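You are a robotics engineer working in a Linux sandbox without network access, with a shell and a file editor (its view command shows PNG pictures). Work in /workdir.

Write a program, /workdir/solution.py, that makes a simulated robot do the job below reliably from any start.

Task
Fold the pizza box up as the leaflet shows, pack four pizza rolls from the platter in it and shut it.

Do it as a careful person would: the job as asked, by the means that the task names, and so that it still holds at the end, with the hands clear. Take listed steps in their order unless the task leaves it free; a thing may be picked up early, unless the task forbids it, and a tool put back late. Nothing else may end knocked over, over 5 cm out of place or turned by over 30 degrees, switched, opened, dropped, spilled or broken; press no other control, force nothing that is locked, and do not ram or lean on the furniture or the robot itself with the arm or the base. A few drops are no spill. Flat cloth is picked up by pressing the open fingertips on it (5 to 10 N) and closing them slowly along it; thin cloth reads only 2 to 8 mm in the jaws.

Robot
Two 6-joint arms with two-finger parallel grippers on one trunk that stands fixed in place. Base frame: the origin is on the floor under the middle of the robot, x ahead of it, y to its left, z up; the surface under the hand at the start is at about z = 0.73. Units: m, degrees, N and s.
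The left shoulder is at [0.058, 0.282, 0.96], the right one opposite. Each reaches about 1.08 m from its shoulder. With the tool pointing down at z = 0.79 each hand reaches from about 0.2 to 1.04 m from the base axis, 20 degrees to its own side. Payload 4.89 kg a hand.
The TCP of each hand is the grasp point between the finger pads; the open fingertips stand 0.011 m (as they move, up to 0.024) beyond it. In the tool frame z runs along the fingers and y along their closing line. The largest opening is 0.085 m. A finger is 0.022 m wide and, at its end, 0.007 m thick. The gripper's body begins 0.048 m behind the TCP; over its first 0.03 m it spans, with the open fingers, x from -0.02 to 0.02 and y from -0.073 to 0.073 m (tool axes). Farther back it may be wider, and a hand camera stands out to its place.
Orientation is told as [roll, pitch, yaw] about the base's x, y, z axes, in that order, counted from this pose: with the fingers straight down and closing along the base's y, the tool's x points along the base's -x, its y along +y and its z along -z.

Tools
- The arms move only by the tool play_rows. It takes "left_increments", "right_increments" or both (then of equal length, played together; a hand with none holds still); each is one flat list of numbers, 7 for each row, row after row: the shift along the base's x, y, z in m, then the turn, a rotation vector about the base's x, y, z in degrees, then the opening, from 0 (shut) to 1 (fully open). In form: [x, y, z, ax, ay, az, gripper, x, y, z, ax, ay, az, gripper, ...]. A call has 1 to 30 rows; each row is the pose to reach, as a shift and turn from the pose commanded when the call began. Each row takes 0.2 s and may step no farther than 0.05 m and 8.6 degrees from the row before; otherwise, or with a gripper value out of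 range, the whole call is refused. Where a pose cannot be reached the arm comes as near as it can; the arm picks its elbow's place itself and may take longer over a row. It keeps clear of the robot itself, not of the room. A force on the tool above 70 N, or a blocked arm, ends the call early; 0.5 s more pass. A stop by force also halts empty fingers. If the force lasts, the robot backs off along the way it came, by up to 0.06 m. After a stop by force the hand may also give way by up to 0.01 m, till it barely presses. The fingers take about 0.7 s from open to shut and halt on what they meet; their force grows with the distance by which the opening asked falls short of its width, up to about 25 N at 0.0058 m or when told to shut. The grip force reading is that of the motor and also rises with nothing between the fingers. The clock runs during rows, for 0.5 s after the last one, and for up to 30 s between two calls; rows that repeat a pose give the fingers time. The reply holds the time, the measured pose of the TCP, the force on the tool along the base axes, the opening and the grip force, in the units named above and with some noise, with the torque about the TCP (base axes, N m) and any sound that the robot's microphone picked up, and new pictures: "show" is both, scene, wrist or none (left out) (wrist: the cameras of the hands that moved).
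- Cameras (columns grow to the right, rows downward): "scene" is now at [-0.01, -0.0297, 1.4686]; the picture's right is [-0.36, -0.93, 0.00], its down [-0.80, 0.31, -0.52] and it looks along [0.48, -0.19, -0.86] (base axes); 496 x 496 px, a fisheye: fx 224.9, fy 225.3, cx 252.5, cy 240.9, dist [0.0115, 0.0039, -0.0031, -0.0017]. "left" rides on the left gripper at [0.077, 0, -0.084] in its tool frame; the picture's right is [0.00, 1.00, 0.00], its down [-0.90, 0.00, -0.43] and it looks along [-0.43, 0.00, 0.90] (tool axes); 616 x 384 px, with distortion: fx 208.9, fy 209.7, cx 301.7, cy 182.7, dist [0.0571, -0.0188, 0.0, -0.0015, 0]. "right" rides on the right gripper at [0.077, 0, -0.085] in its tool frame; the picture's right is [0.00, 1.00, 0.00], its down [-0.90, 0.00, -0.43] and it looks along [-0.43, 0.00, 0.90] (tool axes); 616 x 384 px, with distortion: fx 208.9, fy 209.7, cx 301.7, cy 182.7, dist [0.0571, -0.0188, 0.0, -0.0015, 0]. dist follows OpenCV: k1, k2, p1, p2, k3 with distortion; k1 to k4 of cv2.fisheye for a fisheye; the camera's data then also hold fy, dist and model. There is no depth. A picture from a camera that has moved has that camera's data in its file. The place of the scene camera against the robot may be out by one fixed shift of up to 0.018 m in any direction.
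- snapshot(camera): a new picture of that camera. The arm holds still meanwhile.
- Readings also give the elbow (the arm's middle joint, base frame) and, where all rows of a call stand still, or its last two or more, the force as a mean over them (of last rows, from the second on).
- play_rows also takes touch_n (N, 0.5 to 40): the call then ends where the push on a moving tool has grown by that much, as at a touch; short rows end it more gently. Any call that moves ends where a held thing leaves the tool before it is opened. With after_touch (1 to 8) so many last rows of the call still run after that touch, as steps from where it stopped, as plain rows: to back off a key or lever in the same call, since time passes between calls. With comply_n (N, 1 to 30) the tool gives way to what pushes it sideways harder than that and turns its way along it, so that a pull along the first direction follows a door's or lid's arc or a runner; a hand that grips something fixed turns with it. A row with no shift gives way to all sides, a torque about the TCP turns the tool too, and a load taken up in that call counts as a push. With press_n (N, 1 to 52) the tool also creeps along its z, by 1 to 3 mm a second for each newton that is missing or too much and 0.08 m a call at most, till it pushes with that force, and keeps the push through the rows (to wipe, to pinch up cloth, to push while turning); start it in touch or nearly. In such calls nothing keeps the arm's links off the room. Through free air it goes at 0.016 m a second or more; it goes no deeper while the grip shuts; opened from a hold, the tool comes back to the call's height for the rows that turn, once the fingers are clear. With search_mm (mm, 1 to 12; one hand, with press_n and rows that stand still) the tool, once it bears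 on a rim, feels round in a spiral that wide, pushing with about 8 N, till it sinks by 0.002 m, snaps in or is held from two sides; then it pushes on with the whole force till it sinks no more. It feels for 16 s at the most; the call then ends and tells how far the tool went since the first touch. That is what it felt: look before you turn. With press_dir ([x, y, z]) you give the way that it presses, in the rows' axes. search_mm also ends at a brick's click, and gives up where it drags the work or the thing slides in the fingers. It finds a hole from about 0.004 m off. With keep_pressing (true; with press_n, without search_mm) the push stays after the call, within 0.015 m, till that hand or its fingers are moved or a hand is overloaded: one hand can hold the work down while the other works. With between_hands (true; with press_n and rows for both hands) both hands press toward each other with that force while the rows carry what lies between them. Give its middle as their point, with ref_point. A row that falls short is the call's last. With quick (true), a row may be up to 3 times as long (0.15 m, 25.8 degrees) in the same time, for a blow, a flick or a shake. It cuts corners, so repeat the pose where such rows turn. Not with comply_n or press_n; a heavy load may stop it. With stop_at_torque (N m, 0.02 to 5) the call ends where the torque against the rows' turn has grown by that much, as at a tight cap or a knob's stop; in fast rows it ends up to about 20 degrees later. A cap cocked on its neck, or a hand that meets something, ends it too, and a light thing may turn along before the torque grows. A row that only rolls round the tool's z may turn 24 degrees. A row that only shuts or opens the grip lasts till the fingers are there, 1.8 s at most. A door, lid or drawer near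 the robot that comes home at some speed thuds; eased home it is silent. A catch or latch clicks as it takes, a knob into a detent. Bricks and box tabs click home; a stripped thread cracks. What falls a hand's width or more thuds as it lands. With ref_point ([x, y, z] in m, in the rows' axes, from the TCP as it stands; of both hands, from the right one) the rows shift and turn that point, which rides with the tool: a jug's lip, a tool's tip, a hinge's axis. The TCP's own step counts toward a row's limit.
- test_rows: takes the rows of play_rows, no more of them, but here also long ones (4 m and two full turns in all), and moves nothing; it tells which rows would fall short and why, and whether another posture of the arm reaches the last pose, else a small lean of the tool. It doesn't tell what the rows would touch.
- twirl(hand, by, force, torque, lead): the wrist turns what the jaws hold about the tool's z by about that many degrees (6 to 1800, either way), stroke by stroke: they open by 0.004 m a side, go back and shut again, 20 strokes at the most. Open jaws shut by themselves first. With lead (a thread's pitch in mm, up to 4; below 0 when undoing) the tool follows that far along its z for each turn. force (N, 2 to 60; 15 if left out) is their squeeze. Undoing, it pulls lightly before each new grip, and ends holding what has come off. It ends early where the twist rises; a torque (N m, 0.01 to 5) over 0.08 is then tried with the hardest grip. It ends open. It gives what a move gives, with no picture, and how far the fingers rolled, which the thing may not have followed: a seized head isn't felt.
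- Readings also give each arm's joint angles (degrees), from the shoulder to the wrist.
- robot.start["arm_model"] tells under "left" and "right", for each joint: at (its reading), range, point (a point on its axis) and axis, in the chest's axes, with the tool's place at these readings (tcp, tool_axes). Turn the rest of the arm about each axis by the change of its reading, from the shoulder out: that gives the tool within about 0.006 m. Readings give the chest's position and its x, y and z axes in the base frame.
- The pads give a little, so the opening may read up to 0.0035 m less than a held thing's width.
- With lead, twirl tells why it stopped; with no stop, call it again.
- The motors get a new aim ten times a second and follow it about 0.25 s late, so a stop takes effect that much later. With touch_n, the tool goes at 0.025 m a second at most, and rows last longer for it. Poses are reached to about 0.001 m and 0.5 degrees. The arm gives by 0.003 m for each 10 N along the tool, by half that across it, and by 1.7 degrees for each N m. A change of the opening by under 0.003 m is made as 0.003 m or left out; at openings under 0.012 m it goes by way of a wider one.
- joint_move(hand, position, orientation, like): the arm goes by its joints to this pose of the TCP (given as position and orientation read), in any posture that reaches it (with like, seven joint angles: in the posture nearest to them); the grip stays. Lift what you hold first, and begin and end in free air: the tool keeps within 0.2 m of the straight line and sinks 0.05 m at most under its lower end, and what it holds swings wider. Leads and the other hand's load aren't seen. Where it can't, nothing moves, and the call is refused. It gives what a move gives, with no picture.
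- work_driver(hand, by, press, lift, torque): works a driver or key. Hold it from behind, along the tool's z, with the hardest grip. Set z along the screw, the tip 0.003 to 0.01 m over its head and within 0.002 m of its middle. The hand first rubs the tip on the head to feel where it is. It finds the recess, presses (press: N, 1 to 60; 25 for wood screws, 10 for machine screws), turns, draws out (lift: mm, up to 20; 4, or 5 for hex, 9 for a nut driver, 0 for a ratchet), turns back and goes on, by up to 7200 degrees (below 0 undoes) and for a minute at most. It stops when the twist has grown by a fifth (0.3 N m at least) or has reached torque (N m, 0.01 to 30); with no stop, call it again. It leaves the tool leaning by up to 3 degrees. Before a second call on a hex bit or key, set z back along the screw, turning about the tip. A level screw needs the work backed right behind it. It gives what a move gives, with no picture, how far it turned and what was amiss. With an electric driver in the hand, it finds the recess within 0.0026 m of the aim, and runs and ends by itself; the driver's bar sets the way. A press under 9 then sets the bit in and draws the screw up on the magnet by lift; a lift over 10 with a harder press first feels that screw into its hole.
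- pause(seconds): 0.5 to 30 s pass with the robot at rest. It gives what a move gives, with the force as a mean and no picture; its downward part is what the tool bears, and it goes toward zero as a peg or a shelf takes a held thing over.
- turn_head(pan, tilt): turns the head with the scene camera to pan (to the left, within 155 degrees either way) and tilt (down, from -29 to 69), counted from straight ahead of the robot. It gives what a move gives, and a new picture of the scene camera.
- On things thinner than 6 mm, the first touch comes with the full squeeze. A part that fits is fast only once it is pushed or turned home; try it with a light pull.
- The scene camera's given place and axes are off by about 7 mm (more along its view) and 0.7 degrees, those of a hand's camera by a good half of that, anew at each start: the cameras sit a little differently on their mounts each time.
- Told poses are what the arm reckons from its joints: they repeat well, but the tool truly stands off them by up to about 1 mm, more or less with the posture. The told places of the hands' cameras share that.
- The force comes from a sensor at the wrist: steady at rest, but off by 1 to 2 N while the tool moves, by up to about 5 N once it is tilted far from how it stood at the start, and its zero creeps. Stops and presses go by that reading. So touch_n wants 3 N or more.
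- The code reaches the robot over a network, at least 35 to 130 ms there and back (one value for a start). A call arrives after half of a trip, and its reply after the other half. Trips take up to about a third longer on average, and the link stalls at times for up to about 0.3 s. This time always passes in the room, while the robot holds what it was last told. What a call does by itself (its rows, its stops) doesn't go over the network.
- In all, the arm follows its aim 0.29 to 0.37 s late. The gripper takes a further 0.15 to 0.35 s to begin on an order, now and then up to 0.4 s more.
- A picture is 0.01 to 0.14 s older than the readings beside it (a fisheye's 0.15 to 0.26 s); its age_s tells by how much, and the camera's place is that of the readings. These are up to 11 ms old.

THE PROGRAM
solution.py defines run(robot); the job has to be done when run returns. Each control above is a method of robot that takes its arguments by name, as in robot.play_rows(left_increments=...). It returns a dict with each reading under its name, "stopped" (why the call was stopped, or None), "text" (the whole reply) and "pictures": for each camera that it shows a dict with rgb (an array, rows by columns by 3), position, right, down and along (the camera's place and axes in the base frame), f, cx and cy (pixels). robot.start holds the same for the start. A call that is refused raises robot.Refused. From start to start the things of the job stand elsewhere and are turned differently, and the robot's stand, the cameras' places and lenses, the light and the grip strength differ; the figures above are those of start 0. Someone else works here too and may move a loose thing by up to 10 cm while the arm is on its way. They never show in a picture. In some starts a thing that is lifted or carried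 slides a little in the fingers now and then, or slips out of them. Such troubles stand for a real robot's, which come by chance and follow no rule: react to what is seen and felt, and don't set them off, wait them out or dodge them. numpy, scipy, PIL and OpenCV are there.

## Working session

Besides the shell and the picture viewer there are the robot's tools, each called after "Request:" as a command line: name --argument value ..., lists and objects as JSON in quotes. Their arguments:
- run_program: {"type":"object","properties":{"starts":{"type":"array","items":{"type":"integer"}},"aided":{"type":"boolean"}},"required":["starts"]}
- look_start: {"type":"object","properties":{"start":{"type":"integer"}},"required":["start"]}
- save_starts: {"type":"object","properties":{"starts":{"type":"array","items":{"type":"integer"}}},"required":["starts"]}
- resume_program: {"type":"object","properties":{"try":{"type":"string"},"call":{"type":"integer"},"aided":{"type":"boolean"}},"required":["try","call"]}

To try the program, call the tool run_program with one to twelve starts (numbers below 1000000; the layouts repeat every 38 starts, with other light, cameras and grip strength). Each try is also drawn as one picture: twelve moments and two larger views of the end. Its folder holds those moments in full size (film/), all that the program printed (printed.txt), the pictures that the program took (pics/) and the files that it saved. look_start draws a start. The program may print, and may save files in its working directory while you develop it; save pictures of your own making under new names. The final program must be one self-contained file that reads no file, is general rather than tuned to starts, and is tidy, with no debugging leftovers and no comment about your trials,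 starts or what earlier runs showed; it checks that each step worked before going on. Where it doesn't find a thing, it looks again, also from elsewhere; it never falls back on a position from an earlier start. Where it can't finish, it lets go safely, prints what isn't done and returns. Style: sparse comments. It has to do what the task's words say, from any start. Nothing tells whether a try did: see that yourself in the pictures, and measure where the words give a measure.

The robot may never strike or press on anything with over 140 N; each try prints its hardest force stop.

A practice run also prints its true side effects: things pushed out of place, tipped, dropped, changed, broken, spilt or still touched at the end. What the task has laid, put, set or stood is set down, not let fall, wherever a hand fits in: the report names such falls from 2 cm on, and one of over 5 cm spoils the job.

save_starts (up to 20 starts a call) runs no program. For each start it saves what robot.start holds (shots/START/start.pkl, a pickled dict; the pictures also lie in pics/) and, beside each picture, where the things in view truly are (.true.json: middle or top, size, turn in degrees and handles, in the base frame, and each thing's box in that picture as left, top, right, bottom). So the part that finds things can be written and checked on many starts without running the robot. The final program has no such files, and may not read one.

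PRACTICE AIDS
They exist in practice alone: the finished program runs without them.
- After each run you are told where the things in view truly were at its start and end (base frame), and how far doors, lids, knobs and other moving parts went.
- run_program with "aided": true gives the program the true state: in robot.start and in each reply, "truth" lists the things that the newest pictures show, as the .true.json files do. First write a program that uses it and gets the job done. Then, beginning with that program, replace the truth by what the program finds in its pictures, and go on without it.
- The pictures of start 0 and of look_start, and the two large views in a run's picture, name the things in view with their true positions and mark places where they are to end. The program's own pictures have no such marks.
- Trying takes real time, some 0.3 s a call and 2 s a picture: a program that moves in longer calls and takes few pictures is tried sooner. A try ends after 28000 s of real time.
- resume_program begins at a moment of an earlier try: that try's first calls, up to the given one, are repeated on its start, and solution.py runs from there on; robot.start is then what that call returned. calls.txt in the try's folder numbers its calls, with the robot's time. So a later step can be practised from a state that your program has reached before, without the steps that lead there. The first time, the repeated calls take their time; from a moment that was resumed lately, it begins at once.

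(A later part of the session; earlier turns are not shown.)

```bash
cd /workdir && cat src/a_model.py src/b_vision.py
```

```text
"""Fold a flat pizza box as its leaflet shows, pack four pizza rolls into it and shut it.

The box frame lies on the table under the middle of the base, with y toward the lid. The left hand
works on the front half of the box and the right hand on the back half; one holds while the other folds.
"""
import contextlib
import itertools
import re

import cv2
import numpy as np
from scipy.spatial.transform import Rotation

LEFT, RIGHT = 'left', 'right'
TABLE = 0.73
CARD = 0.003
HALF_X, HALF_Y = 0.0865, 0.0915
WALL = 0.051
EAR_Y = 0.088
LID_X, LID_LENGTH = 0.082, 0.173
LID_END = HALF_Y + WALL + LID_LENGTH
WING, FLAP = 0.043, 0.0425
FRONT_END = 0.1995
ROLL_RADIUS, ROLL_FOOT, ROLL_HEIGHT = 0.027, 0.004, 0.022
SHADE, LIT = 1, 2
X, Y, Z = np.eye(3)


class Setback(Exception):
    """A step did not work out, but may be tried again."""


def sin(degrees):
    return np.sin(np.radians(degrees))


def cos(degrees):
    return np.cos(np.radians(degrees))


def wrap(degrees):
    return (degrees + 180) % 360 - 180


def unit(v):
    return v / (np.linalg.norm(v, axis=-1, keepdims=True) + 1e-12)


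def turn(axis, degrees):
    return Rotation.from_rotvec(np.multiply.outer(np.radians(degrees), axis)).as_matrix()


def grid(*axes):
    return np.stack(np.meshgrid(*axes, indexing='ij'), -1).reshape(-1, len(axes))


def span(reach, step):
    count = int(round(reach / step))
    return np.arange(-count, count + 1) * step


def place(pose, points):
    """Box-frame points in the base frame, for one pose (x, y, yaw) or an array of them."""
    pose, points = np.asarray(pose, float), np.asarray(points, float)
    x, y, yaw = (pose[..., i].reshape(pose.shape[:-1] + (1,) * (points.ndim - 1)) for i in range(3))
    c, s = cos(yaw), sin(yaw)
    u, v, w = points[..., 0], points[..., 1], points[..., 2]
    return np.stack(np.broadcast_arrays(x + c * u - s * v, y + s * u + c * v, TABLE + w), -1)


# ---------------------------------------------------------------- the box

class Panel:
    """A convex piece of card, given where it lies in the flat blank."""

    def __init__(self, parent, hinge, outward, outline):
        self.parent = parent
        self.pivot = np.array([*np.multiply(outward, hinge), CARD / 2])
        self.axis = np.cross([*outward, 0.0], Z)
        outline = np.array(outline, np.float32)
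        corners = outline[cv2.convexHull(outline, returnPoints=False)[:, 0]].astype(float)
        self.corners = np.c_[corners, np.zeros(len(corners))]
        sides = np.roll(self.corners, -1, 0) - self.corners
        normals = np.cross(unit(sides), Z)
        self.normals = np.vstack([normals, Z, -Z])
        self.offsets = np.r_[(normals * self.corners).sum(1), CARD, 0.0]
        self.beyond = self.corners + sides / 2 + normals * 0.001 + Z * CARD / 2
        self.white = np.ones(len(self.normals), bool)
        counts = (np.linalg.norm(sides, axis=1) / 0.006).astype(int)
        side = np.repeat(np.arange(len(sides)), counts)
        along = np.concatenate([(np.arange(n) + 1.0) / (n + 1) for n in counts])
        self.rim = self.corners[side] + sides[side] * along[:, None]
        self.rim_normals = normals[side]
        face = self.corners.mean(0) + grid(span(0.1, 0.008), span(0.1, 0.008), [CARD / 2])
        self.face = face[self.holds(face)]

    def holds(self, points):
        return (points @ self.normals.T <= self.offsets).all(1)


def lay_out_blank():
    def band(near, far, near_half, far_half=None):
        return [(s * half, y) for s in (-1, 1) for half, y in ((near_half, near), (far_half or near_half, far))]

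    def mirrored(points, sx, sy=1):
        return [(sx * x, sy * y) for x, y in points]

    panels = {
        'base': Panel(None, -HALF_Y, (0, -1), band(-HALF_Y, HALF_Y, HALF_X)),
        'front': Panel('base', HALF_Y, (0, -1), band(-HALF_Y, -0.1427, HALF_X, 0.088)),
        'top': Panel('front', 0.1427, (0, -1), band(-0.1427, -0.1495, 0.084)),
        'inner': Panel('top', 0.1495, (0, -1), band(-0.1495, -FRONT_END, 0.084, 0.081)),
        'back': Panel(None, HALF_Y, (0, 1), band(HALF_Y, HALF_Y + WALL, 0.086)),
        'lid': Panel('back', HALF_Y + WALL, (0, 1), band(HALF_Y + WALL, LID_END, LID_X)),
        'flap': Panel('lid', LID_END, (0, 1), band(LID_END, LID_END + FLAP, 0.077, 0.066)),
    }
    side = [(HALF_X, -EAR_Y), (HALF_X + WALL, -EAR_Y), (HALF_X + WALL, EAR_Y), (HALF_X, EAR_Y)]
    wing = [(LID_X, 0.147), (0.093, 0.152), (0.106, 0.163), (0.116, 0.177), (0.125, 0.196), (0.125, 0.292),
            (LID_X, 0.309)]
    tab = [(0.03, -FRONT_END), (0.063, -FRONT_END), (0.062, -0.2025), (0.031, -0.2025)]
    for sx in (-1, 1):
        panels['side', sx] = Panel('base', HALF_X, (sx, 0), mirrored(side, sx))
        panels['wing', sx] = Panel('lid', LID_X, (sx, 0), mirrored(wing, sx))
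        panels['tab', sx] = Panel('inner', FRONT_END, (0, -1), mirrored(tab, sx))
        for sy, end in ((-1, 0.149), (1, 0.1468)):
            ear = [(0.09, EAR_Y), (0.1357, EAR_Y), (0.1357, end - 0.017), (0.126, end), (0.09, end)]
            panels['ear', sx, sy] = Panel(('side', sx), EAR_Y, (0, sy), mirrored(ear, sx, sy))
    for panel in panels.values():
        panel.white[:-2] = np.any([other.holds(panel.beyond) for other in panels.values()], 0)
    return panels


PANELS = lay_out_blank()
SIDES = [('side', sx) for sx in (-1, 1)]
WINGS = [('wing', sx) for sx in (-1, 1)]
EARS = [('ear', sx, sy) for sx in (-1, 1) for sy in (-1, 1)]
LATCHED = {'front': 90.0, 'top': 80.0, 'inner': 99.0, ('side', -1): 89.8, ('side', 1): 89.8,
           ('ear', -1, -1): 90.0, ('ear', 1, -1): 90.0}


def carried_by(name):
    """The panel and all that hangs on it."""
    return [name] + [n for child, panel in PANELS.items() if panel.parent == name for n in carried_by(child)]


class Box:
    """Pose (x, y, yaw) and the fold angle of each panel; base and back wall count from the table."""

    def __init__(self, pose, angles=None):
        self.pose = np.array(pose, float)
        self.angles = dict(angles or dict.fromkeys(PANELS, 0.0))

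    def changed(self, angles):
        return Box(self.pose, {**self.angles, **angles})

    def latched(self):
        return all(self.angles[name] == angle for name, angle in LATCHED.items())

    def springy(self):
        """The panels that have been bent and that nothing holds."""
        held = LATCHED if self.latched() else ()
        return [name for name, angle in self.angles.items() if angle and name not in held]

    def frames(self):
        """Rotation and shift that take each panel from the flat blank to the base frame."""
        frames, flat = {}, (turn(Z, self.pose[2]), np.array([*self.pose[:2], TABLE]))
        for name, panel in PANELS.items():
            rotation, shift = frames.get(panel.parent, flat)
            folded = rotation @ turn(panel.axis, self.angles[name])
            frames[name] = folded, shift + (rotation - folded) @ panel.pivot
        return frames

    def point(self, name, point):
        """Box-frame place of a point of the flat blank that rides on a panel."""
        rotation, shift = Box((0, 0, 0), self.angles).frames()[name]
        return np.asarray(point, float) @ rotation.T + shift - Z * TABLE

    def corners(self):
        frames = Box((0, 0, 0), self.angles).frames()
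        return np.vstack([PANELS[name].corners @ turned.T + shift for name, (turned, shift) in frames.items()]) - Z * TABLE

    def distance(self, pose):
        """How far the box would have to move to come to another pose."""
        ends = [(0, -0.2, 0), (0, 0.25, 0)]
        return np.linalg.norm(place(pose, ends) - place(self.pose, ends), axis=1).max()


def in_box_frame(box, points):
    return (points - box.pose[:2]) @ turn(Z, box.pose[2])[:2, :2]


def cast(frames, origin, rays):
    """Distance to the card along each ray, and how it looks there: a white face is LIT or in the SHADE."""
    depth, light = np.full(len(rays), np.inf), np.zeros(len(rays), int)
    for name, (rotation, shift) in frames.items():
        panel = PANELS[name]
        normals = panel.normals @ rotation.T
        slope = normals @ rays.T + 1e-12
        reach = (panel.offsets + normals @ (shift - origin))[:, None] / slope
        entries = np.where(slope < 0, reach, -np.inf)
        entry = entries.max(0)
        hit = (entry > 0) & (entry < depth) & (entry < np.where(slope > 0, reach, np.inf).min(0))
        looks = panel.white * np.where(normals[:, 2] > 0.45, LIT, SHADE)
        depth[hit], light[hit] = entry[hit], looks[entries[:, hit].argmax(0)]
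    return depth, light


# ---------------------------------------------------------------- seeing

def is_wood(rgb, level):
    r, g, b = np.moveaxis(rgb, -1, 0)
    return (r > 0.3 * level) & (r - b > 0.23 * r) & (g - b > 0.33 * (r - b)) & (g - b < 0.9 * (r - b))


def like_a_roll(rgb, level):
    """1 for sauce, less for crust and for wood, 0 for card and platter."""
    r, g, b = np.moveaxis(rgb, -1, 0)
    redness = np.interp(g / (r + 1) - 0.17 * r / level, [0.5, 0.6], [1, 0.4])
    return np.float32(redness * (r - b > np.maximum(0.3 * r, 0.035 * level)))


def is_blue(rgb, level):
    r, g, b = np.moveaxis(rgb, -1, 0)
    return (b > 0.3 * level) & (b - r > 0.17 * b) & (g > r)


class Camera:
    """What has been learnt of a camera: its colour cast, and its error of place (m) and turn (degrees)."""

    def __init__(self, name, picture):
        self.name, self.mount, self.tint = name, np.zeros(6), np.ones(3, np.float32)
        rgb = picture['rgb'][::3, ::3].reshape(-1, 3).astype(np.float32)
        rgb = rgb[(rgb.max(1) < 245) & (rgb.min(1) > 35)]
        for tolerance in (0.3, 0.2, 0.12):
            greys = rgb[np.ptp(rgb / self.tint, axis=1) < tolerance * rgb.max(1)]
            if len(greys) > 100:
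                self.tint = np.median(greys / greys.mean(1, keepdims=True), 0)


class View:
    """A picture, prepared for finding white card in it."""

    def __init__(self, camera, picture):
        self.name, self.mount, self.picture = camera.name, camera.mount, picture
        rgb = cv2.GaussianBlur(picture['rgb'].astype(np.float32), (0, 0), 0.6)
        self.rgb = np.minimum(rgb / camera.tint, 255 / camera.tint.max())
        high, low = self.rgb.max(2), self.rgb.min(2)
        self.level = level = np.percentile(high, 95)
        dark = (high < 0.24 * level).astype(np.uint8)
        dark = cv2.morphologyEx(dark, cv2.MORPH_OPEN, np.ones((5, 5), np.uint8))
        self.hidden = cv2.dilate(dark, np.ones((7, 7), np.uint8)) > 0
        self.whiteness = np.where(self.hidden, np.nan, low / (high + 0.17 * level)).astype(np.float32)

    def camera(self):
        axes = np.array([self.picture[k] for k in ('right', 'down', 'along')], float).T
        return np.array(self.picture['position']) + axes @ self.mount[:3], axes @ turn(self.mount[3:], 1.0)

    def project(self, points):
        origin, axes = self.camera()
        x, y, z = np.moveaxis((points - origin) @ axes, -1, 0)
        k = self.picture['dist']
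        if self.picture['model'] == 'fisheye':
            radius = np.hypot(x, y) + 1e-12
            angle = np.arctan2(radius, z)
            a = angle * angle
            scale = angle * (1 + a * (k[0] + a * (k[1] + a * (k[2] + a * k[3])))) / radius
            x, y = x * scale, y * scale
        else:
            z = np.maximum(z, 1e-4)
            x, y = x / z, y / z
            r = np.minimum(x * x + y * y, 3.6)
            scale = 1 + r * (k[0] + r * (k[1] + r * k[4]))
            x, y = (x * scale + 2 * k[2] * x * y + k[3] * (r + 2 * x * x),
                    y * scale + 2 * k[3] * x * y + k[2] * (r + 2 * y * y))
        pixels = np.stack([self.picture['cx'] + self.picture['f'] * x, self.picture['cy'] + self.picture['fy'] * y], -1)
        return np.clip(pixels, -1e4, 1e4)

    def sample(self, pixels, image=None):
        """Image values at a 2-d array of pixels; nan outside the picture."""
        image = self.whiteness if image is None else image
        if not pixels.size:
            return np.zeros(pixels.shape[:-1] + image.shape[2:], np.float32)
        return cv2.remap(image, pixels.astype(np.float32), None, cv2.INTER_LINEAR, borderValue=(np.nan,) * 4)


class Outline:
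    """The points of a box at which a view should show a white face ending, or passing behind a darker one.

    Offsets from them count in pixels, or in 0.8 mm where the card is so near that this is more.
    """

    def __init__(self, view, box, names=PANELS):
        self.view = view
        frames = box.frames()
        origin, _ = view.camera()
        self.names = list(names)
        parts = []
        for index, name in enumerate(self.names):
            panel, (rotation, shift) = PANELS[name], frames[name]
            eye = (origin - shift) @ rotation
            cut = (((eye - panel.rim) * panel.rim_normals).sum(1) > 0) & (rotation[2, 2] < 0.9)
            rim, normals = np.vstack([panel.rim, panel.rim[cut]]), np.vstack([panel.rim_normals, panel.rim_normals[cut]])
            near = np.arange(len(rim)) < len(panel.rim)
            rim[:, 2] = CARD * (near == (eye[2] > CARD / 2))
            parts.append((rim, rim @ rotation.T + shift, np.cross(Z, normals) @ rotation.T, normals @ rotation.T,
                          np.tile(rotation[:, 2] * np.sign(eye[2]), (len(rim), 1)), np.full(len(rim), index), near))
        local, world, tangents, outward, facing, owner, near = map(np.concatenate, zip(*parts))
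        distance = np.linalg.norm(world - origin, axis=1)
        rays = (world - origin) / distance[:, None]
        across = unit(np.cross(rays, tangents))
        across *= np.sign((across * outward).sum(1, keepdims=True))
        grain = np.maximum(1, 0.0008 * view.picture['f'] / distance)[:, None]
        offsets = np.array([-2.2, -0.2, 0.5, 1.5, 6.0])[:, None, None] * grain / view.picture['f']
        probes = rays + offsets * across
        depth, light = (a.reshape(5, -1) for a in cast(frames, origin, probes.reshape(-1, 3)))
        inside, outside = light[:2].min(0), light[2:4].max(0)
        apart = depth[3] > distance + 0.004
        behind = ((origin + probes[4] * np.minimum(depth[4], 9)[:, None] - world) * facing).sum(1) < -0.002
        hides = (light[2:4].min(0) > 0) & (outside + light[4] == 2 * LIT) & (light[:2].max(0) < LIT) & behind
        keep = (near & (inside > outside) & ((outside == 0) | apart) | hides) & (depth[1] > distance - 0.005)
        across[hides] *= -1
        inside, outside = np.where(hides, LIT, inside), np.where(hides, light[:2].max(0), outside)
        self.local, self.owner, self.world = local[keep], owner[keep], world[keep]
        self.across, self.free = across[keep], (outside + light[4] == 0)[keep]
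        self.certainty = np.where(inside - outside == LIT, 1.0, 0.35)[keep]
        self.pixels = view.project(self.world)
        along = unit(view.project(self.world + tangents[keep] * 1e-4) - self.pixels)
        self.normals = along[:, ::-1] * [1, -1]
        beside = view.project(self.world + self.across * 1e-4) - self.pixels
        self.normals *= np.sign((self.normals * beside).sum(1, keepdims=True)) * grain[keep]

    def moved(self, frames):
        """How far along their normals the points lie elsewhere with these frames."""
        rotations = np.array([frames[name][0] for name in self.names])[self.owner]
        shifts = np.array([frames[name][1] for name in self.names])[self.owner]
        world = np.einsum('nij,nj->ni', rotations, self.local) + shifts
        return ((self.view.project(world) - self.pixels) * self.normals).sum(1) / ((self.normals ** 2).sum(1) + 1e-9)

    def match(self, reach):
        """Offset to the best step from white within reach; nan where there is none."""
        steps = span(reach + 2.0, 0.5)
        pixels = self.pixels[:, None] + steps[:, None] * self.normals[:, None]
        beside = 1.2 * self.normals[:, None, ::-1] * [1, -1]
        profile = sum(self.view.sample(pixels + s * beside) for s in (-1, 0, 1)) / 3
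        self.seen = np.isfinite(profile[:, np.abs(steps) <= 2]).all(1)
        drop = np.nan_to_num(profile[:, :-6] - profile[:, 6:] + profile[:, 1:-5] - profile[:, 5:-1]) / 2
        steps = steps[3:-3]
        before, middle, after = drop[:, :-2], drop[:, 1:-1], drop[:, 2:]
        peaks = (middle >= before) & (middle > after) & (middle > 0.07) & (profile[:, :-8] > 0.42)
        merit = np.where(peaks, np.minimum(middle, 0.2) * (1 - 0.5 * np.abs(steps[1:-1]) / reach), 0)
        best = (np.arange(len(drop)), merit.argmax(1))
        fine = 0.25 * (before - after)[best] / np.minimum((before - 2 * middle + after)[best], -1e-6)
        return np.where(self.seen & (merit[best] > 0), steps[1:-1][best[1]] + fine, np.nan)


def agreement(views, box, names=PANELS, tolerance=1.2):
    """How many outline points of the named panels are confirmed, and how many are in sight."""
    found = seen = 0
    for view in views:
        outline = Outline(view, box, names)
        confirmed = np.abs(outline.match(tolerance + 1)) < tolerance
        found += confirmed.sum()
        seen += np.maximum(confirmed, outline.seen * outline.certainty).sum()
    return int(found), int(seen)


def fit(views, box, free=(), reaches=(10, 6, 4, 2.5, 2), moves=True, mounts=()):
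    """The box with its pose, its free angles and the given camera mounts adjusted to the edges seen."""
    free = list(free)
    start = np.concatenate([box.pose, [box.angles[name] for name in free], *mounts])
    steps = np.array([1e-4, 1e-4, 0.05] + [0.1] * len(free) + ([1e-4] * 3 + [0.03] * 3) * len(mounts))
    doubt = np.array(([0.01, 0.01, 3.0] if moves else [1e-4, 1e-4, 0.03]) + [6.0] * len(free)
                     + ([0.002] * 3 + [0.2] * 3) * len(mounts))
    start[3 + len(free):] = 0
    values = np.concatenate([start[:3 + len(free)], *mounts])

    def apply(v):
        for i, mount in enumerate(mounts):
            mount[:] = v[3 + len(free) + 6 * i:][:6]
        return Box(v[:3], {**box.angles, **dict(zip(free, v[3:]))})

    for reach in reaches:
        outlines = [Outline(view, apply(values)) for view in views]
        offsets = np.concatenate([outline.match(reach) for outline in outlines])
        columns = []
        for change in np.diag(steps):
            frames = apply(values + change).frames()
            columns.append(np.concatenate([outline.moved(frames) for outline in outlines]))
        good = np.isfinite(offsets)
        slopes, offsets = (np.array(columns).T / steps)[good], offsets[good]
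        change = np.zeros(len(values))
        for scale in np.geomspace(reach, max(0.5, reach / 6), 6):
            weights = 0.5 / (1 + ((offsets - slopes @ change) / scale) ** 2) ** 2
            normal = slopes.T @ (slopes * weights[:, None]) + np.diag(doubt ** -2)
            change = np.linalg.solve(normal, slopes.T @ (weights * offsets) + (start - values) / doubt ** 2)
        values = values + change
    return apply(values)


def sweep(views, box, poses, width):
    """Contrast of the box's silhouette, taken width (m) to either side, at each of many poses."""
    total = np.zeros(len(poses))
    for view in views:
        outline = Outline(view, box)
        chosen = np.flatnonzero(outline.free)
        chosen = chosen[::len(chosen) // 70 + 1]
        rotation = turn(Z, box.pose[2])
        points = (outline.world[chosen] - place(box.pose, [0, 0, 0])) @ rotation
        across = outline.across[chosen] @ rotation * width
        for part in np.array_split(np.arange(len(poses)), len(poses) // 4000 + 1):
            inside, outside = (view.sample(view.project(place(poses[part], points + s * across))) for s in (-1, 1))
            contrast = np.clip(inside - outside, -0.2, 0.2) - 0.05 - 0.5 * np.maximum(0, 0.55 - inside)
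            total[part] += np.nansum(contrast, 1)
    return total


def search(views, box, reach, yaw_reach):
    """The best pose for the box within reach (m) and yaw_reach (degrees) of where it is supposed."""
    poses = box.pose + grid(span(reach, 0.02), span(reach, 0.02), span(yaw_reach, 8))
    scores = sweep(views, box, poses, 0.014)
    results = []
    for _ in range(4):
        pose = poses[scores.argmax()]
        near = pose + grid(span(0.018, 0.006), span(0.018, 0.006), span(8, 2))
        near_scores = sweep(views, Box(pose, box.angles), near, 0.006)
        results.append((near_scores.max(), near[near_scores.argmax()]))
        alike = (np.abs(poses[:, :2] - pose[:2]).max(1) < 0.03) & (np.abs(wrap(poses[:, 2] - pose[2])) < 12)
        scores[alike] = -np.inf
    return Box(max(results, key=lambda result: result[0])[1], box.angles)


def likely_folds(name):
    """The states in which a panel that was worked on may have been left."""
    if name == 'front':
        lying = [(0, top, 4) for top in range(0, 105, 5)] + [(0, 0, inner) for inner in range(0, 105, 5)]
        raised = [(front, top, inner) for front in range(15, 70, 5)
                  for top, inner in ((35, 4), (46, 4), (50, 22), (59, 40), (50, 52))]
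        return [LATCHED] + [dict(zip(('front', 'top', 'inner'), angles)) for angles in lying + raised]
    if name == 'back':
        ajar = [(back, lid) for lid in (0, 9, 18, 30, 45) for back in np.arange(0, 92, 2.5)]
        return [{'base': 0, 'back': back, 'lid': lid} for back, lid in ajar + [(90, a) for a in range(51, 91, 3)]]
    if name == 'base':
        return [{name: angle} for angle in np.arange(0, 16, 1.5)]
    return [{name: angle} for angle in range(-24 if name in EARS else 0, 124 if name == 'flap' else 104, 4)]


def cover(view, box, names, ground):
    """White minus wood where the named panels would be the only card in front of the bare table."""
    frames, origin = box.frames(), view.camera()[0]
    points = np.vstack([PANELS[name].face @ frames[name][0].T + frames[name][1] for name in names])
    normals = np.vstack([np.tile(frames[name][0][:, 2], (len(PANELS[name].face), 1)) for name in names])
    rays, pixels = unit(points - origin), view.project(points)[None]
    alone = np.isinf(cast({name: frame for name, frame in frames.items() if name not in names}, origin, rays)[0])
    bare = ground.bare(origin + rays * (TABLE - origin[2]) / np.minimum(rays[:, 2:], -0.01))
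    evidence = 1.0 * (view.sample(pixels)[0] > 0.6) * bare - is_wood(view.sample(pixels, view.rgb)[0], view.level)
    return (evidence * np.abs((rays * normals).sum(1)))[alone].sum()


def scan(views, box, name, ground):
    """The box with the state of one panel that the views bear out best."""
    # a lid that is down hides the walls, so these have a say too
    names = list(PANELS) if name == 'back' and box.angles['lid'] > 50 else carried_by(name)

    def merit(angles):
        candidate = box.changed(angles)
        found, seen = agreement(views, candidate, names, tolerance=2.5)
        change = sum(abs(angle - box.angles[n]) for n, angle in angles.items())
        if name in SIDES + EARS:
            return found - 0.25 * seen - 0.15 * change + sum(cover(view, candidate, names, ground) for view in views)
        return found - 0.4 * seen - 0.05 * change

    return box.changed(max([{}] + likely_folds(name), key=merit))


def track(views, box, unsure, tolerance, ground=None):
    """The box as the views show it, with the unsure panels looked for afresh; None if they do not confirm it."""
    best, best_merit = None, 0
    for reach in (0, 0.12):
        guess = search(views, box, reach, 32) if reach else box
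        guess = fit(views, guess, reaches=np.array([6, 2]) + tolerance)
        for name in PANELS:
            if name in unsure:
                guess = scan(views, guess, name, ground)
        guess = fit(views, guess, guess.springy(), reaches=np.array([4, 2, 0.5, 0]) + tolerance)
        found, seen = agreement(views, guess, tolerance=tolerance)
        if found > 30 and found - 0.5 * seen > best_merit:
            best, best_merit = guess, found - 0.5 * seen + 5
        if found > max(30, 0.8 * seen):
            break
    return best
```

```bash
cd /workdir && cat src/c_plan.py src/d_hands.py
```

```text
# ---------------------------------------------------------------- tool poses and reach

class Pose:
    """Place and axes of a TCP in the base frame, with the opening of the jaws."""

    def __init__(self, position, axes, gap):
        self.position, self.axes, self.gap = np.asarray(position, float), axes, gap

    def shifted(self, by):
        return Pose(self.position + by, self.axes, self.gap)

    def opened(self, gap):
        return Pose(self.position, self.axes, gap)

    def tip(self):
        return self.position + self.axes[:, 2] * finger_length(self.gap)


def finger_length(gap):
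    """How far the fingertips stand beyond the TCP; they swing forward as the jaws shut."""
    return np.sqrt(0.0567 ** 2 - (gap / 2 - 0.0055) ** 2) - 0.0325


def tool(camera, toward=(0, 0), lean=0.0):
    """Axes of a tool that points down, its camera on the side given by an angle, its top leaning toward (x, y)."""
    return turn(np.cross(Z, [*toward, 0.0]), lean) @ turn(Z, camera) @ np.diag([1.0, -1.0, -1.0])


class Arm:
    """Kinematics of an elbow-up arm, enough to tell how comfortably it reaches a pose."""

    def __init__(self, start, hand):
        model = start['arm_model'][hand]
        points, axes = np.array(model['point']), np.array(model['axis'])
        self.base = points[0] + start['chest position']
        self.offset = (points[0] - points[5]) @ axes[1]
        self.wrist = np.linalg.norm(points[6] - points[5]) / np.sqrt(2)
        self.hand = (model['tcp'] - points[5]) @ np.array(model['tool_axes'])[2]
        self.length = sum(np.linalg.norm(np.cross(points[j] - points[i], axes[1])) for i, j in ((1, 3), (3, 4)))

    def posture(self, position, axes):
        """Distance from shoulder to wrist, and the roll of the last joint."""
        along = axes[..., 2]
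        centre = position - self.hand * along - self.base
        radius = np.maximum(np.hypot(centre[..., 0], centre[..., 1]), abs(self.offset))
        heading = np.arctan2(centre[..., 1], centre[..., 0]) + np.arcsin(self.offset / radius)
        ahead = np.stack([np.cos(heading), np.sin(heading), 0 * heading], -1)
        link = unit(np.cross(along, np.cross(Z, ahead)))
        wrist = centre - self.wrist * link
        roll = np.degrees(np.arctan2((link * axes[..., 1]).sum(-1), -(link * axes[..., 0]).sum(-1)))
        return np.hypot((wrist * ahead).sum(-1), wrist[..., 2]), roll

    def margin(self, position, axes):
        """How far (m) the arm is from its full stretch, from the trunk and from the stop of its wrist."""
        stretch, roll = self.posture(position, axes)
        radius = np.linalg.norm((position - self.hand * axes[..., 2] - self.base)[..., :2], axis=-1)
        limits = self.length - 0.004 - stretch, radius - 0.295, position[..., 0] - 0.26, (170 - np.abs(roll)) / 300
        return np.min(np.broadcast_arrays(*limits), 0)


# ---------------------------------------------------------------- where to work

def patches(mask, least):
    """The convex hulls of the sizeable patches of a mask."""
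    mask = cv2.morphologyEx(mask.astype(np.uint8), cv2.MORPH_OPEN, np.ones((3, 3), np.uint8))
    contours = cv2.findContours(mask, cv2.RETR_EXTERNAL, cv2.CHAIN_APPROX_SIMPLE)[0]
    return [cv2.convexHull(c) for c in contours if cv2.contourArea(c) >= least]


def best_rectangle(gains):
    """Corners of the rectangle round the middle of a map that gathers the most gain."""
    size = len(gains)
    middle, best = size // 2, (-np.inf, None)
    for angle in np.arange(0, 90, 1.0):
        warp = cv2.getRotationMatrix2D((middle, middle), angle, 1)
        turned = cv2.warpAffine(gains, warp, (size, size), borderValue=-1)
        limits = [(middle - 20, middle + 20)] * 2
        for axis in (0, 1, 0, 1):
            sums = np.cumsum(np.take(turned, range(*limits[1 - axis]), 1 - axis).sum(1 - axis))
            limits[axis] = sums[:middle].argmin(), middle + sums[middle:].argmax()
        gain = turned[slice(*limits[0]), slice(*limits[1])].sum()
        if gain > best[0]:
            corners = np.array([(limits[1][i], limits[0][j], 1) for i, j in ((0, 0), (0, 1), (1, 1), (1, 0))])
            best = gain, corners @ cv2.invertAffineTransform(warp).T
    return np.int32(np.rint(best[1]))


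class Ground:
    """Maps of the distance to the table's edge, to the platter and to the leaflet."""

    CELL, SIZE = 0.005, 300

    def __init__(self, views, box):
        self.corner = box.pose[:2] - self.CELL * self.SIZE / 2
        cells = grid(np.arange(self.SIZE), np.arange(self.SIZE)).reshape(self.SIZE, self.SIZE, 2)[..., ::-1]
        points = np.dstack([self.corner + cells * self.CELL, np.full(cells.shape[:2], TABLE)])
        wood, blue, pale, card, light = np.zeros((5, self.SIZE, self.SIZE), bool)
        for view in views:
            pixels, origin = view.project(points), view.camera()[0]
            rgb = view.sample(pixels, view.rgb)
            wood |= is_wood(rgb, view.level)
            light |= rgb.max(2) > 0.5 * view.level
            if view.name != 'scene':
                hit = np.isfinite(cast(box.frames(), origin, unit(points - origin).reshape(-1, 3))[0])
                hit = cv2.dilate(hit.reshape(wood.shape).astype(np.uint8), np.ones((5, 5), np.uint8)) > 0
                blue |= is_blue(rgb, view.level)
                pale |= (view.sample(pixels) > 0.55) & ~hit
                card |= hit
        gains = np.select([wood, card, light | blue], [1.0, 0.5, -0.1], -1.0)
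        gains *= np.exp(-((points[..., :2] - place(box.pose, [0, 0.07, 0])[:2]) ** 2).sum(2) / 0.4 ** 2)
        table = self.filled([best_rectangle(gains.astype(np.float32))])
        inland = cv2.erode(table, np.ones((5, 5), np.uint8)) > 0
        platter = self.filled(sorted(patches(blue & inland, 100), key=cv2.contourArea)[-1:])
        leaflet = self.filled(patches(pale & ~wood & inland & (platter == 0), 100))
        self.table = self.distance(table) - self.distance(1 - table)
        self.platter = self.distance(1 - platter) - self.distance(platter)
        self.leaflet = self.distance(1 - leaflet) - self.distance(leaflet)

    def filled(self, hulls):
        mask = np.zeros((self.SIZE, self.SIZE), np.uint8)
        for hull in hulls:
            cv2.fillConvexPoly(mask, hull, 1)
        return mask

    def distance(self, mask):
        return np.minimum(cv2.distanceTransform(mask, cv2.DIST_L2, 5) * self.CELL, 1.0)

    def at(self, field, points):
        cells = np.clip(np.rint((points[..., :2] - self.corner) / self.CELL), 0, self.SIZE - 1).astype(int)
        return field[cells[..., 1], cells[..., 0]]

    def lets_pass(self, box, goal):
        """Whether the box can be slid straight to a pose without coming at the platter or the leaflet."""
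        corners = place(np.linspace(box.pose, goal, 12), box.corners())
        room = np.minimum(self.at(self.platter, corners), self.at(self.leaflet, corners))
        return (room >= np.minimum(room[0] - 0.004, 0.012)).all()

    def bare(self, points):
        return self.at(np.minimum(self.table, np.minimum(self.platter, self.leaflet)), points) > 0.015


class Stage:
    """What a part of the job needs, in the box frame: tool poses, and places that need table or free room."""

    def __init__(self, poses, borne, fingers, wrists, then=None):
        self.poses, self.then = poses, then
        self.borne, self.fingers, self.wrists = (np.c_[points, np.zeros(len(points))]
                                                 for points in (borne, fingers, wrists))

    def awkwardness(self, poses, ground, arms):
        """How badly each pose of the box lacks reach, table under it or room around it (m squared)."""
        def lack(field, points, wanted):
            return shortfall(ground.at(field, place(poses, points)), wanted)

        yaws = turn(Z, poses[:, 2])
        margins = np.stack([arms[hand].margin(place(poses, np.array(tip) - 0.02 * axes[:, 2]), yaws @ axes)
                            for hand, tip, axes in self.poses], -1)
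        askew = np.abs(wrap(poses[:, 2] - easy_yaw(poses)))[:, None]
        return (8 * shortfall(margins, 0.015) + 0.1 * shortfall(margins, 0.05) + 2e-5 * shortfall(YAW_PLAY + 2, askew)
                + lack(ground.table, self.borne, 0.015) + 0.01 * lack(ground.table, self.fingers, 0.0)
                + 2 * lack(ground.platter, self.fingers, 0.02) + 2 * lack(ground.leaflet, self.fingers, 0.04)
                + lack(ground.leaflet, self.wrists, 0.0) + 0.02 * lack(ground.leaflet, self.wrists, 0.04))


def shortfall(values, wanted):
    return (np.maximum(0, wanted - values) ** 2).sum(-1)


def easy_yaw(poses):
    """The turn of the box at which the two arms keep best clear of each other."""
    return 160 + 110 * poses[:, 1]


def both_sides(*points):
    return [(sx * x, y) for x, y in points for sx in (-1, 1)]


CAMERA_SIDE = {LEFT: -90, RIGHT: 90}
YAW_PLAY, WORTH_A_SLIDE = 12, 0.022 ** 2
SHUTTING = Stage(
    poses=[(LEFT, (0.1, -0.04, 0.1), tool(-90, (1, 0), 37)), (RIGHT, (-0.1, -0.04, 0.1), tool(90, (-1, 0), 37)),
           (LEFT, (-0.04, 0.04, 0.1), tool(-90)), (LEFT, (0, -0.12, 0.02), tool(-90, (0, -1), 25)),
           (RIGHT, (0, 0.3, 0.08), tool(0, (0, 1), 35))],
    borne=both_sides((0.1, -0.1), (0.1, 0.1)),
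    fingers=both_sides((0.11, -0.11), (0.11, 0), (0.11, 0.11), (0.11, 0.25), (0, -0.14)),
    wrists=[(-0.26, -0.06), (-0.26, 0.045)])
CREASING = Stage(
    poses=[(RIGHT, (0.12, 0.245, 0.02), tool(90, (1, 0), 33)), (RIGHT, (-0.12, 0.245, 0.02), tool(90, (-1, 0), 33)),
           (RIGHT, (0, 0.355, 0.02), tool(0, (0, 1), 33)), (LEFT, (0, 0.18, 0.09), tool(-90, (0, -1), 20))],
    borne=both_sides((0.1, -0.09), (0.1, 0.1), (0.08, 0.25), (0, 0.3)),
    fingers=both_sides((0.09, -0.095), (0, -0.095), (0.09, 0.05), (0.15, 0.2), (0.15, 0.29), (0.07, 0.37)),
    wrists=[(-0.26, 0.14), (-0.26, 0.25)], then=SHUTTING)
FOLDING = Stage(
    poses=[(LEFT, (0, -0.185, 0), tool(0, (0, -1), 25)), (LEFT, (0, -0.075, 0.06), tool(0, (0, -1), 40)),
           (LEFT, (-0.156, -0.13, 0.065), tool(-90, (1, 0), 9)), (LEFT, (0.137, -0.14, 0.02), tool(-90, (-1, 0), 6)),
           (RIGHT, (-0.13, 0.045, 0.02), tool(90, (-1, 0), 33)), (RIGHT, (0.13, 0.045, 0.02), tool(90, (1, 0), 33)),
           (RIGHT, (0.137, 0.14, 0.02), tool(90, (-1, 0), 6))],
    borne=both_sides((0.1, -0.1), (0.1, 0.1), (0, -0.19), (0, 0.2)),
    fingers=both_sides((0, -0.235), (0.085, -0.2), (0.137, -0.15), (0.15, -0.05), (0.17, 0.045), (0.137, 0.15),
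                       (0.125, 0.29), (0.07, 0.36)),
    wrists=[(-0.26, -0.06), (-0.26, 0.045), (-0.26, 0.14), (-0.2, -0.2), (0, -0.3)], then=CREASING)


def choose_workplace(box, stage, ground, arms):
    """The best pose to which the box can be slid straight; None if it is about as well placed as it is."""
    present = stage.awkwardness(box.pose[None], ground, arms)[0]
    if present < WORTH_A_SLIDE:
        return None
    poses = grid(np.arange(0.4, 0.75, 0.01), box.pose[1] + span(0.32, 0.01), span(YAW_PLAY, 3))
    poses[:, 2] = box.pose[2] + wrap(poses[:, 2] + easy_yaw(poses) - box.pose[2])
    costs = stage.awkwardness(poses, ground, arms)
    ranks, later = costs + 2e-4 * np.linalg.norm((poses - box.pose) * [1, 1, 0.004], axis=1), stage.then
    while later:
        ranks += 0.2 * np.minimum(later.awkwardness(poses, ground, arms), 3 * WORTH_A_SLIDE)
        later = later.then
    for best in np.argsort(ranks):
        if ground.lets_pass(box, poses[best]):
            worth = present - costs[best] > WORTH_A_SLIDE and box.distance(poses[best]) > 0.012
            return poses[best] if worth else None

# ---------------------------------------------------------------- moving

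HANDS = (LEFT, RIGHT)
OPEN = 0.085
FAST, STEADY, SLOW = 0.045, 0.012, 0.006
ROWS_PER_CALL = 30


class Hands:
    """Plays paths of poses on the two arms and keeps the last reading."""

    def __init__(self, robot):
        self.robot, self.reading = robot, robot.start
        self.arms = {hand: Arm(robot.start, hand) for hand in HANDS}
        self.aim = {hand: self.measured(hand) for hand in HANDS}

    def measured(self, hand):
        axes = Rotation.from_euler('xyz', self.reading[hand + '_orientation'], degrees=True).as_matrix() @ tool(180)
        return Pose(self.reading[hand + '_position'], axes, min(OPEN, self.reading[hand + '_finger_gap']))

    def force(self, hand):
        return np.array(self.reading[hand + '_wrist_force'])

    def sync(self, hand):
        self.aim[hand] = self.measured(hand).opened(self.aim[hand].gap)

    def wait(self, seconds):
        self.reading = self.robot.pause(seconds=seconds)

    def rows(self, paths, step):
        """The paths cut into rows, each a dict of poses that the hands reach together."""
        rows, last = [], {hand: self.aim[hand] for hand in paths}
        for index in range(max(map(len, paths.values()))):
            goal = {hand: path[min(index, len(path) - 1)] for hand, path in paths.items()}
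            shifts = {hand: goal[hand].position - last[hand].position for hand in paths}
            turns = {hand: Rotation.from_matrix(goal[hand].axes @ last[hand].axes.T).as_rotvec(True) for hand in paths}
            count = int(max(max(np.linalg.norm(shifts[h]) / step, np.linalg.norm(turns[h]) / 8) for h in paths)) + 1
            for part in np.arange(1, count + 1) / count:
                rows.append({hand: Pose(last[hand].position + part * shifts[hand],
                                        turn(turns[hand], part) @ last[hand].axes, goal[hand].gap) for hand in paths})
            last = goal
        return rows

    def move(self, paths, step=FAST, rest=0, **options):
        """Follow the paths. Returns False if a touch that was asked for ended the move."""
        rows = self.rows(paths, step)
        rows += rows[-1:] * rest
        while rows:
            batch, increments = rows[:ROWS_PER_CALL], {}
            for hand in paths:
                aim = self.aim[hand]
                increments[hand + '_increments'] = [float(value) for row in batch for value in (
                    *(row[hand].position - aim.position),
                    *Rotation.from_matrix(row[hand].axes @ aim.axes.T).as_rotvec(True), row[hand].gap / OPEN)]
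            self.reading = self.robot.play_rows(**increments, **options)
            self.aim.update(batch[-1])
            rows = rows[len(batch):]
            stopped, short = self.reading['stopped'], 'short by' in self.reading['text']
            if not stopped and not short:
                continue
            row = re.search(r'in row (\d+)', stopped or '')
            done = min(int(row[1]), len(batch)) if row else len(batch)
            self.aim.update(batch[done - 1])
            for hand in paths:
                self.sync(hand)
            if short:
                raise Setback('a hand cannot reach its place')
            if 'held thing' in stopped:
                # also reported when card springs off a finger, so the caller judges by what it sees and feels
                rows = batch[min(done, len(batch) - 1):] + rows if done < len(batch) or rows else []
                rows = rows and self.rows({hand: [row[hand] for row in rows] for hand in paths}, max(step, STEADY))
            elif 'touch_n' in options and 'limit' not in stopped:
                return False
            else:
                raise Setback('a hand was stopped: ' + stopped)
        return True

    def grip(self, hand, gap):
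        self.move({hand: [self.aim[hand].opened(gap)]}, rest=3)

    def halfway(self, hand, start, goal):
        """A pose between two others, by way of which the wrist rolls without meeting its stop."""
        arm, middle = self.arms[hand], (start.position + goal.position) / 2
        roll = np.mean([arm.posture(pose.position, pose.axes)[1] for pose in (start, goal)])
        axes = turn(Rotation.from_matrix(goal.axes @ start.axes.T).as_rotvec(True), 0.5) @ start.axes
        if abs(arm.posture(middle, axes)[1] - roll) > 45:
            axes = tool(arm.posture(middle, tool(0))[1] - roll)
        return Pose(middle, axes, goal.gap)

    def within_reach(self, hand, pose):
        """The pose, drawn toward the arm's base as far as the arm needs."""
        arm = self.arms[hand]
        shifts = np.arange(0, 0.3, 0.005)[:, None] * unit((arm.base - pose.position) * [1, 1, 0])
        return pose.shifted(shifts[np.argmax(arm.posture(pose.position + shifts, pose.axes)[0] < arm.length - 0.008)])

    def travel(self, goals, clearance):
        """Up to the clearance, across and down; ends at rest with the aims checked against the readings."""
        def path(hand):
            start, end = (pose.shifted(Z * max(0, TABLE + clearance - pose.tip()[2]))
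                          for pose in (self.aim[hand], goals[hand]))
            return [self.within_reach(hand, pose) for pose in (start, self.halfway(hand, start, end), end)] + [goals[hand]]

        self.move({hand: path(hand) for hand in goals}, rest=1)
        for hand in goals:
            self.sync(hand)

    def back_off(self, hand, distance):
        """Draw a hand back along its fingers."""
        self.sync(hand)
        aim = self.aim[hand]
        self.move({hand: [self.within_reach(hand, aim.shifted(-distance * aim.axes[:, 2]))]}, 0.02, rest=1)
```

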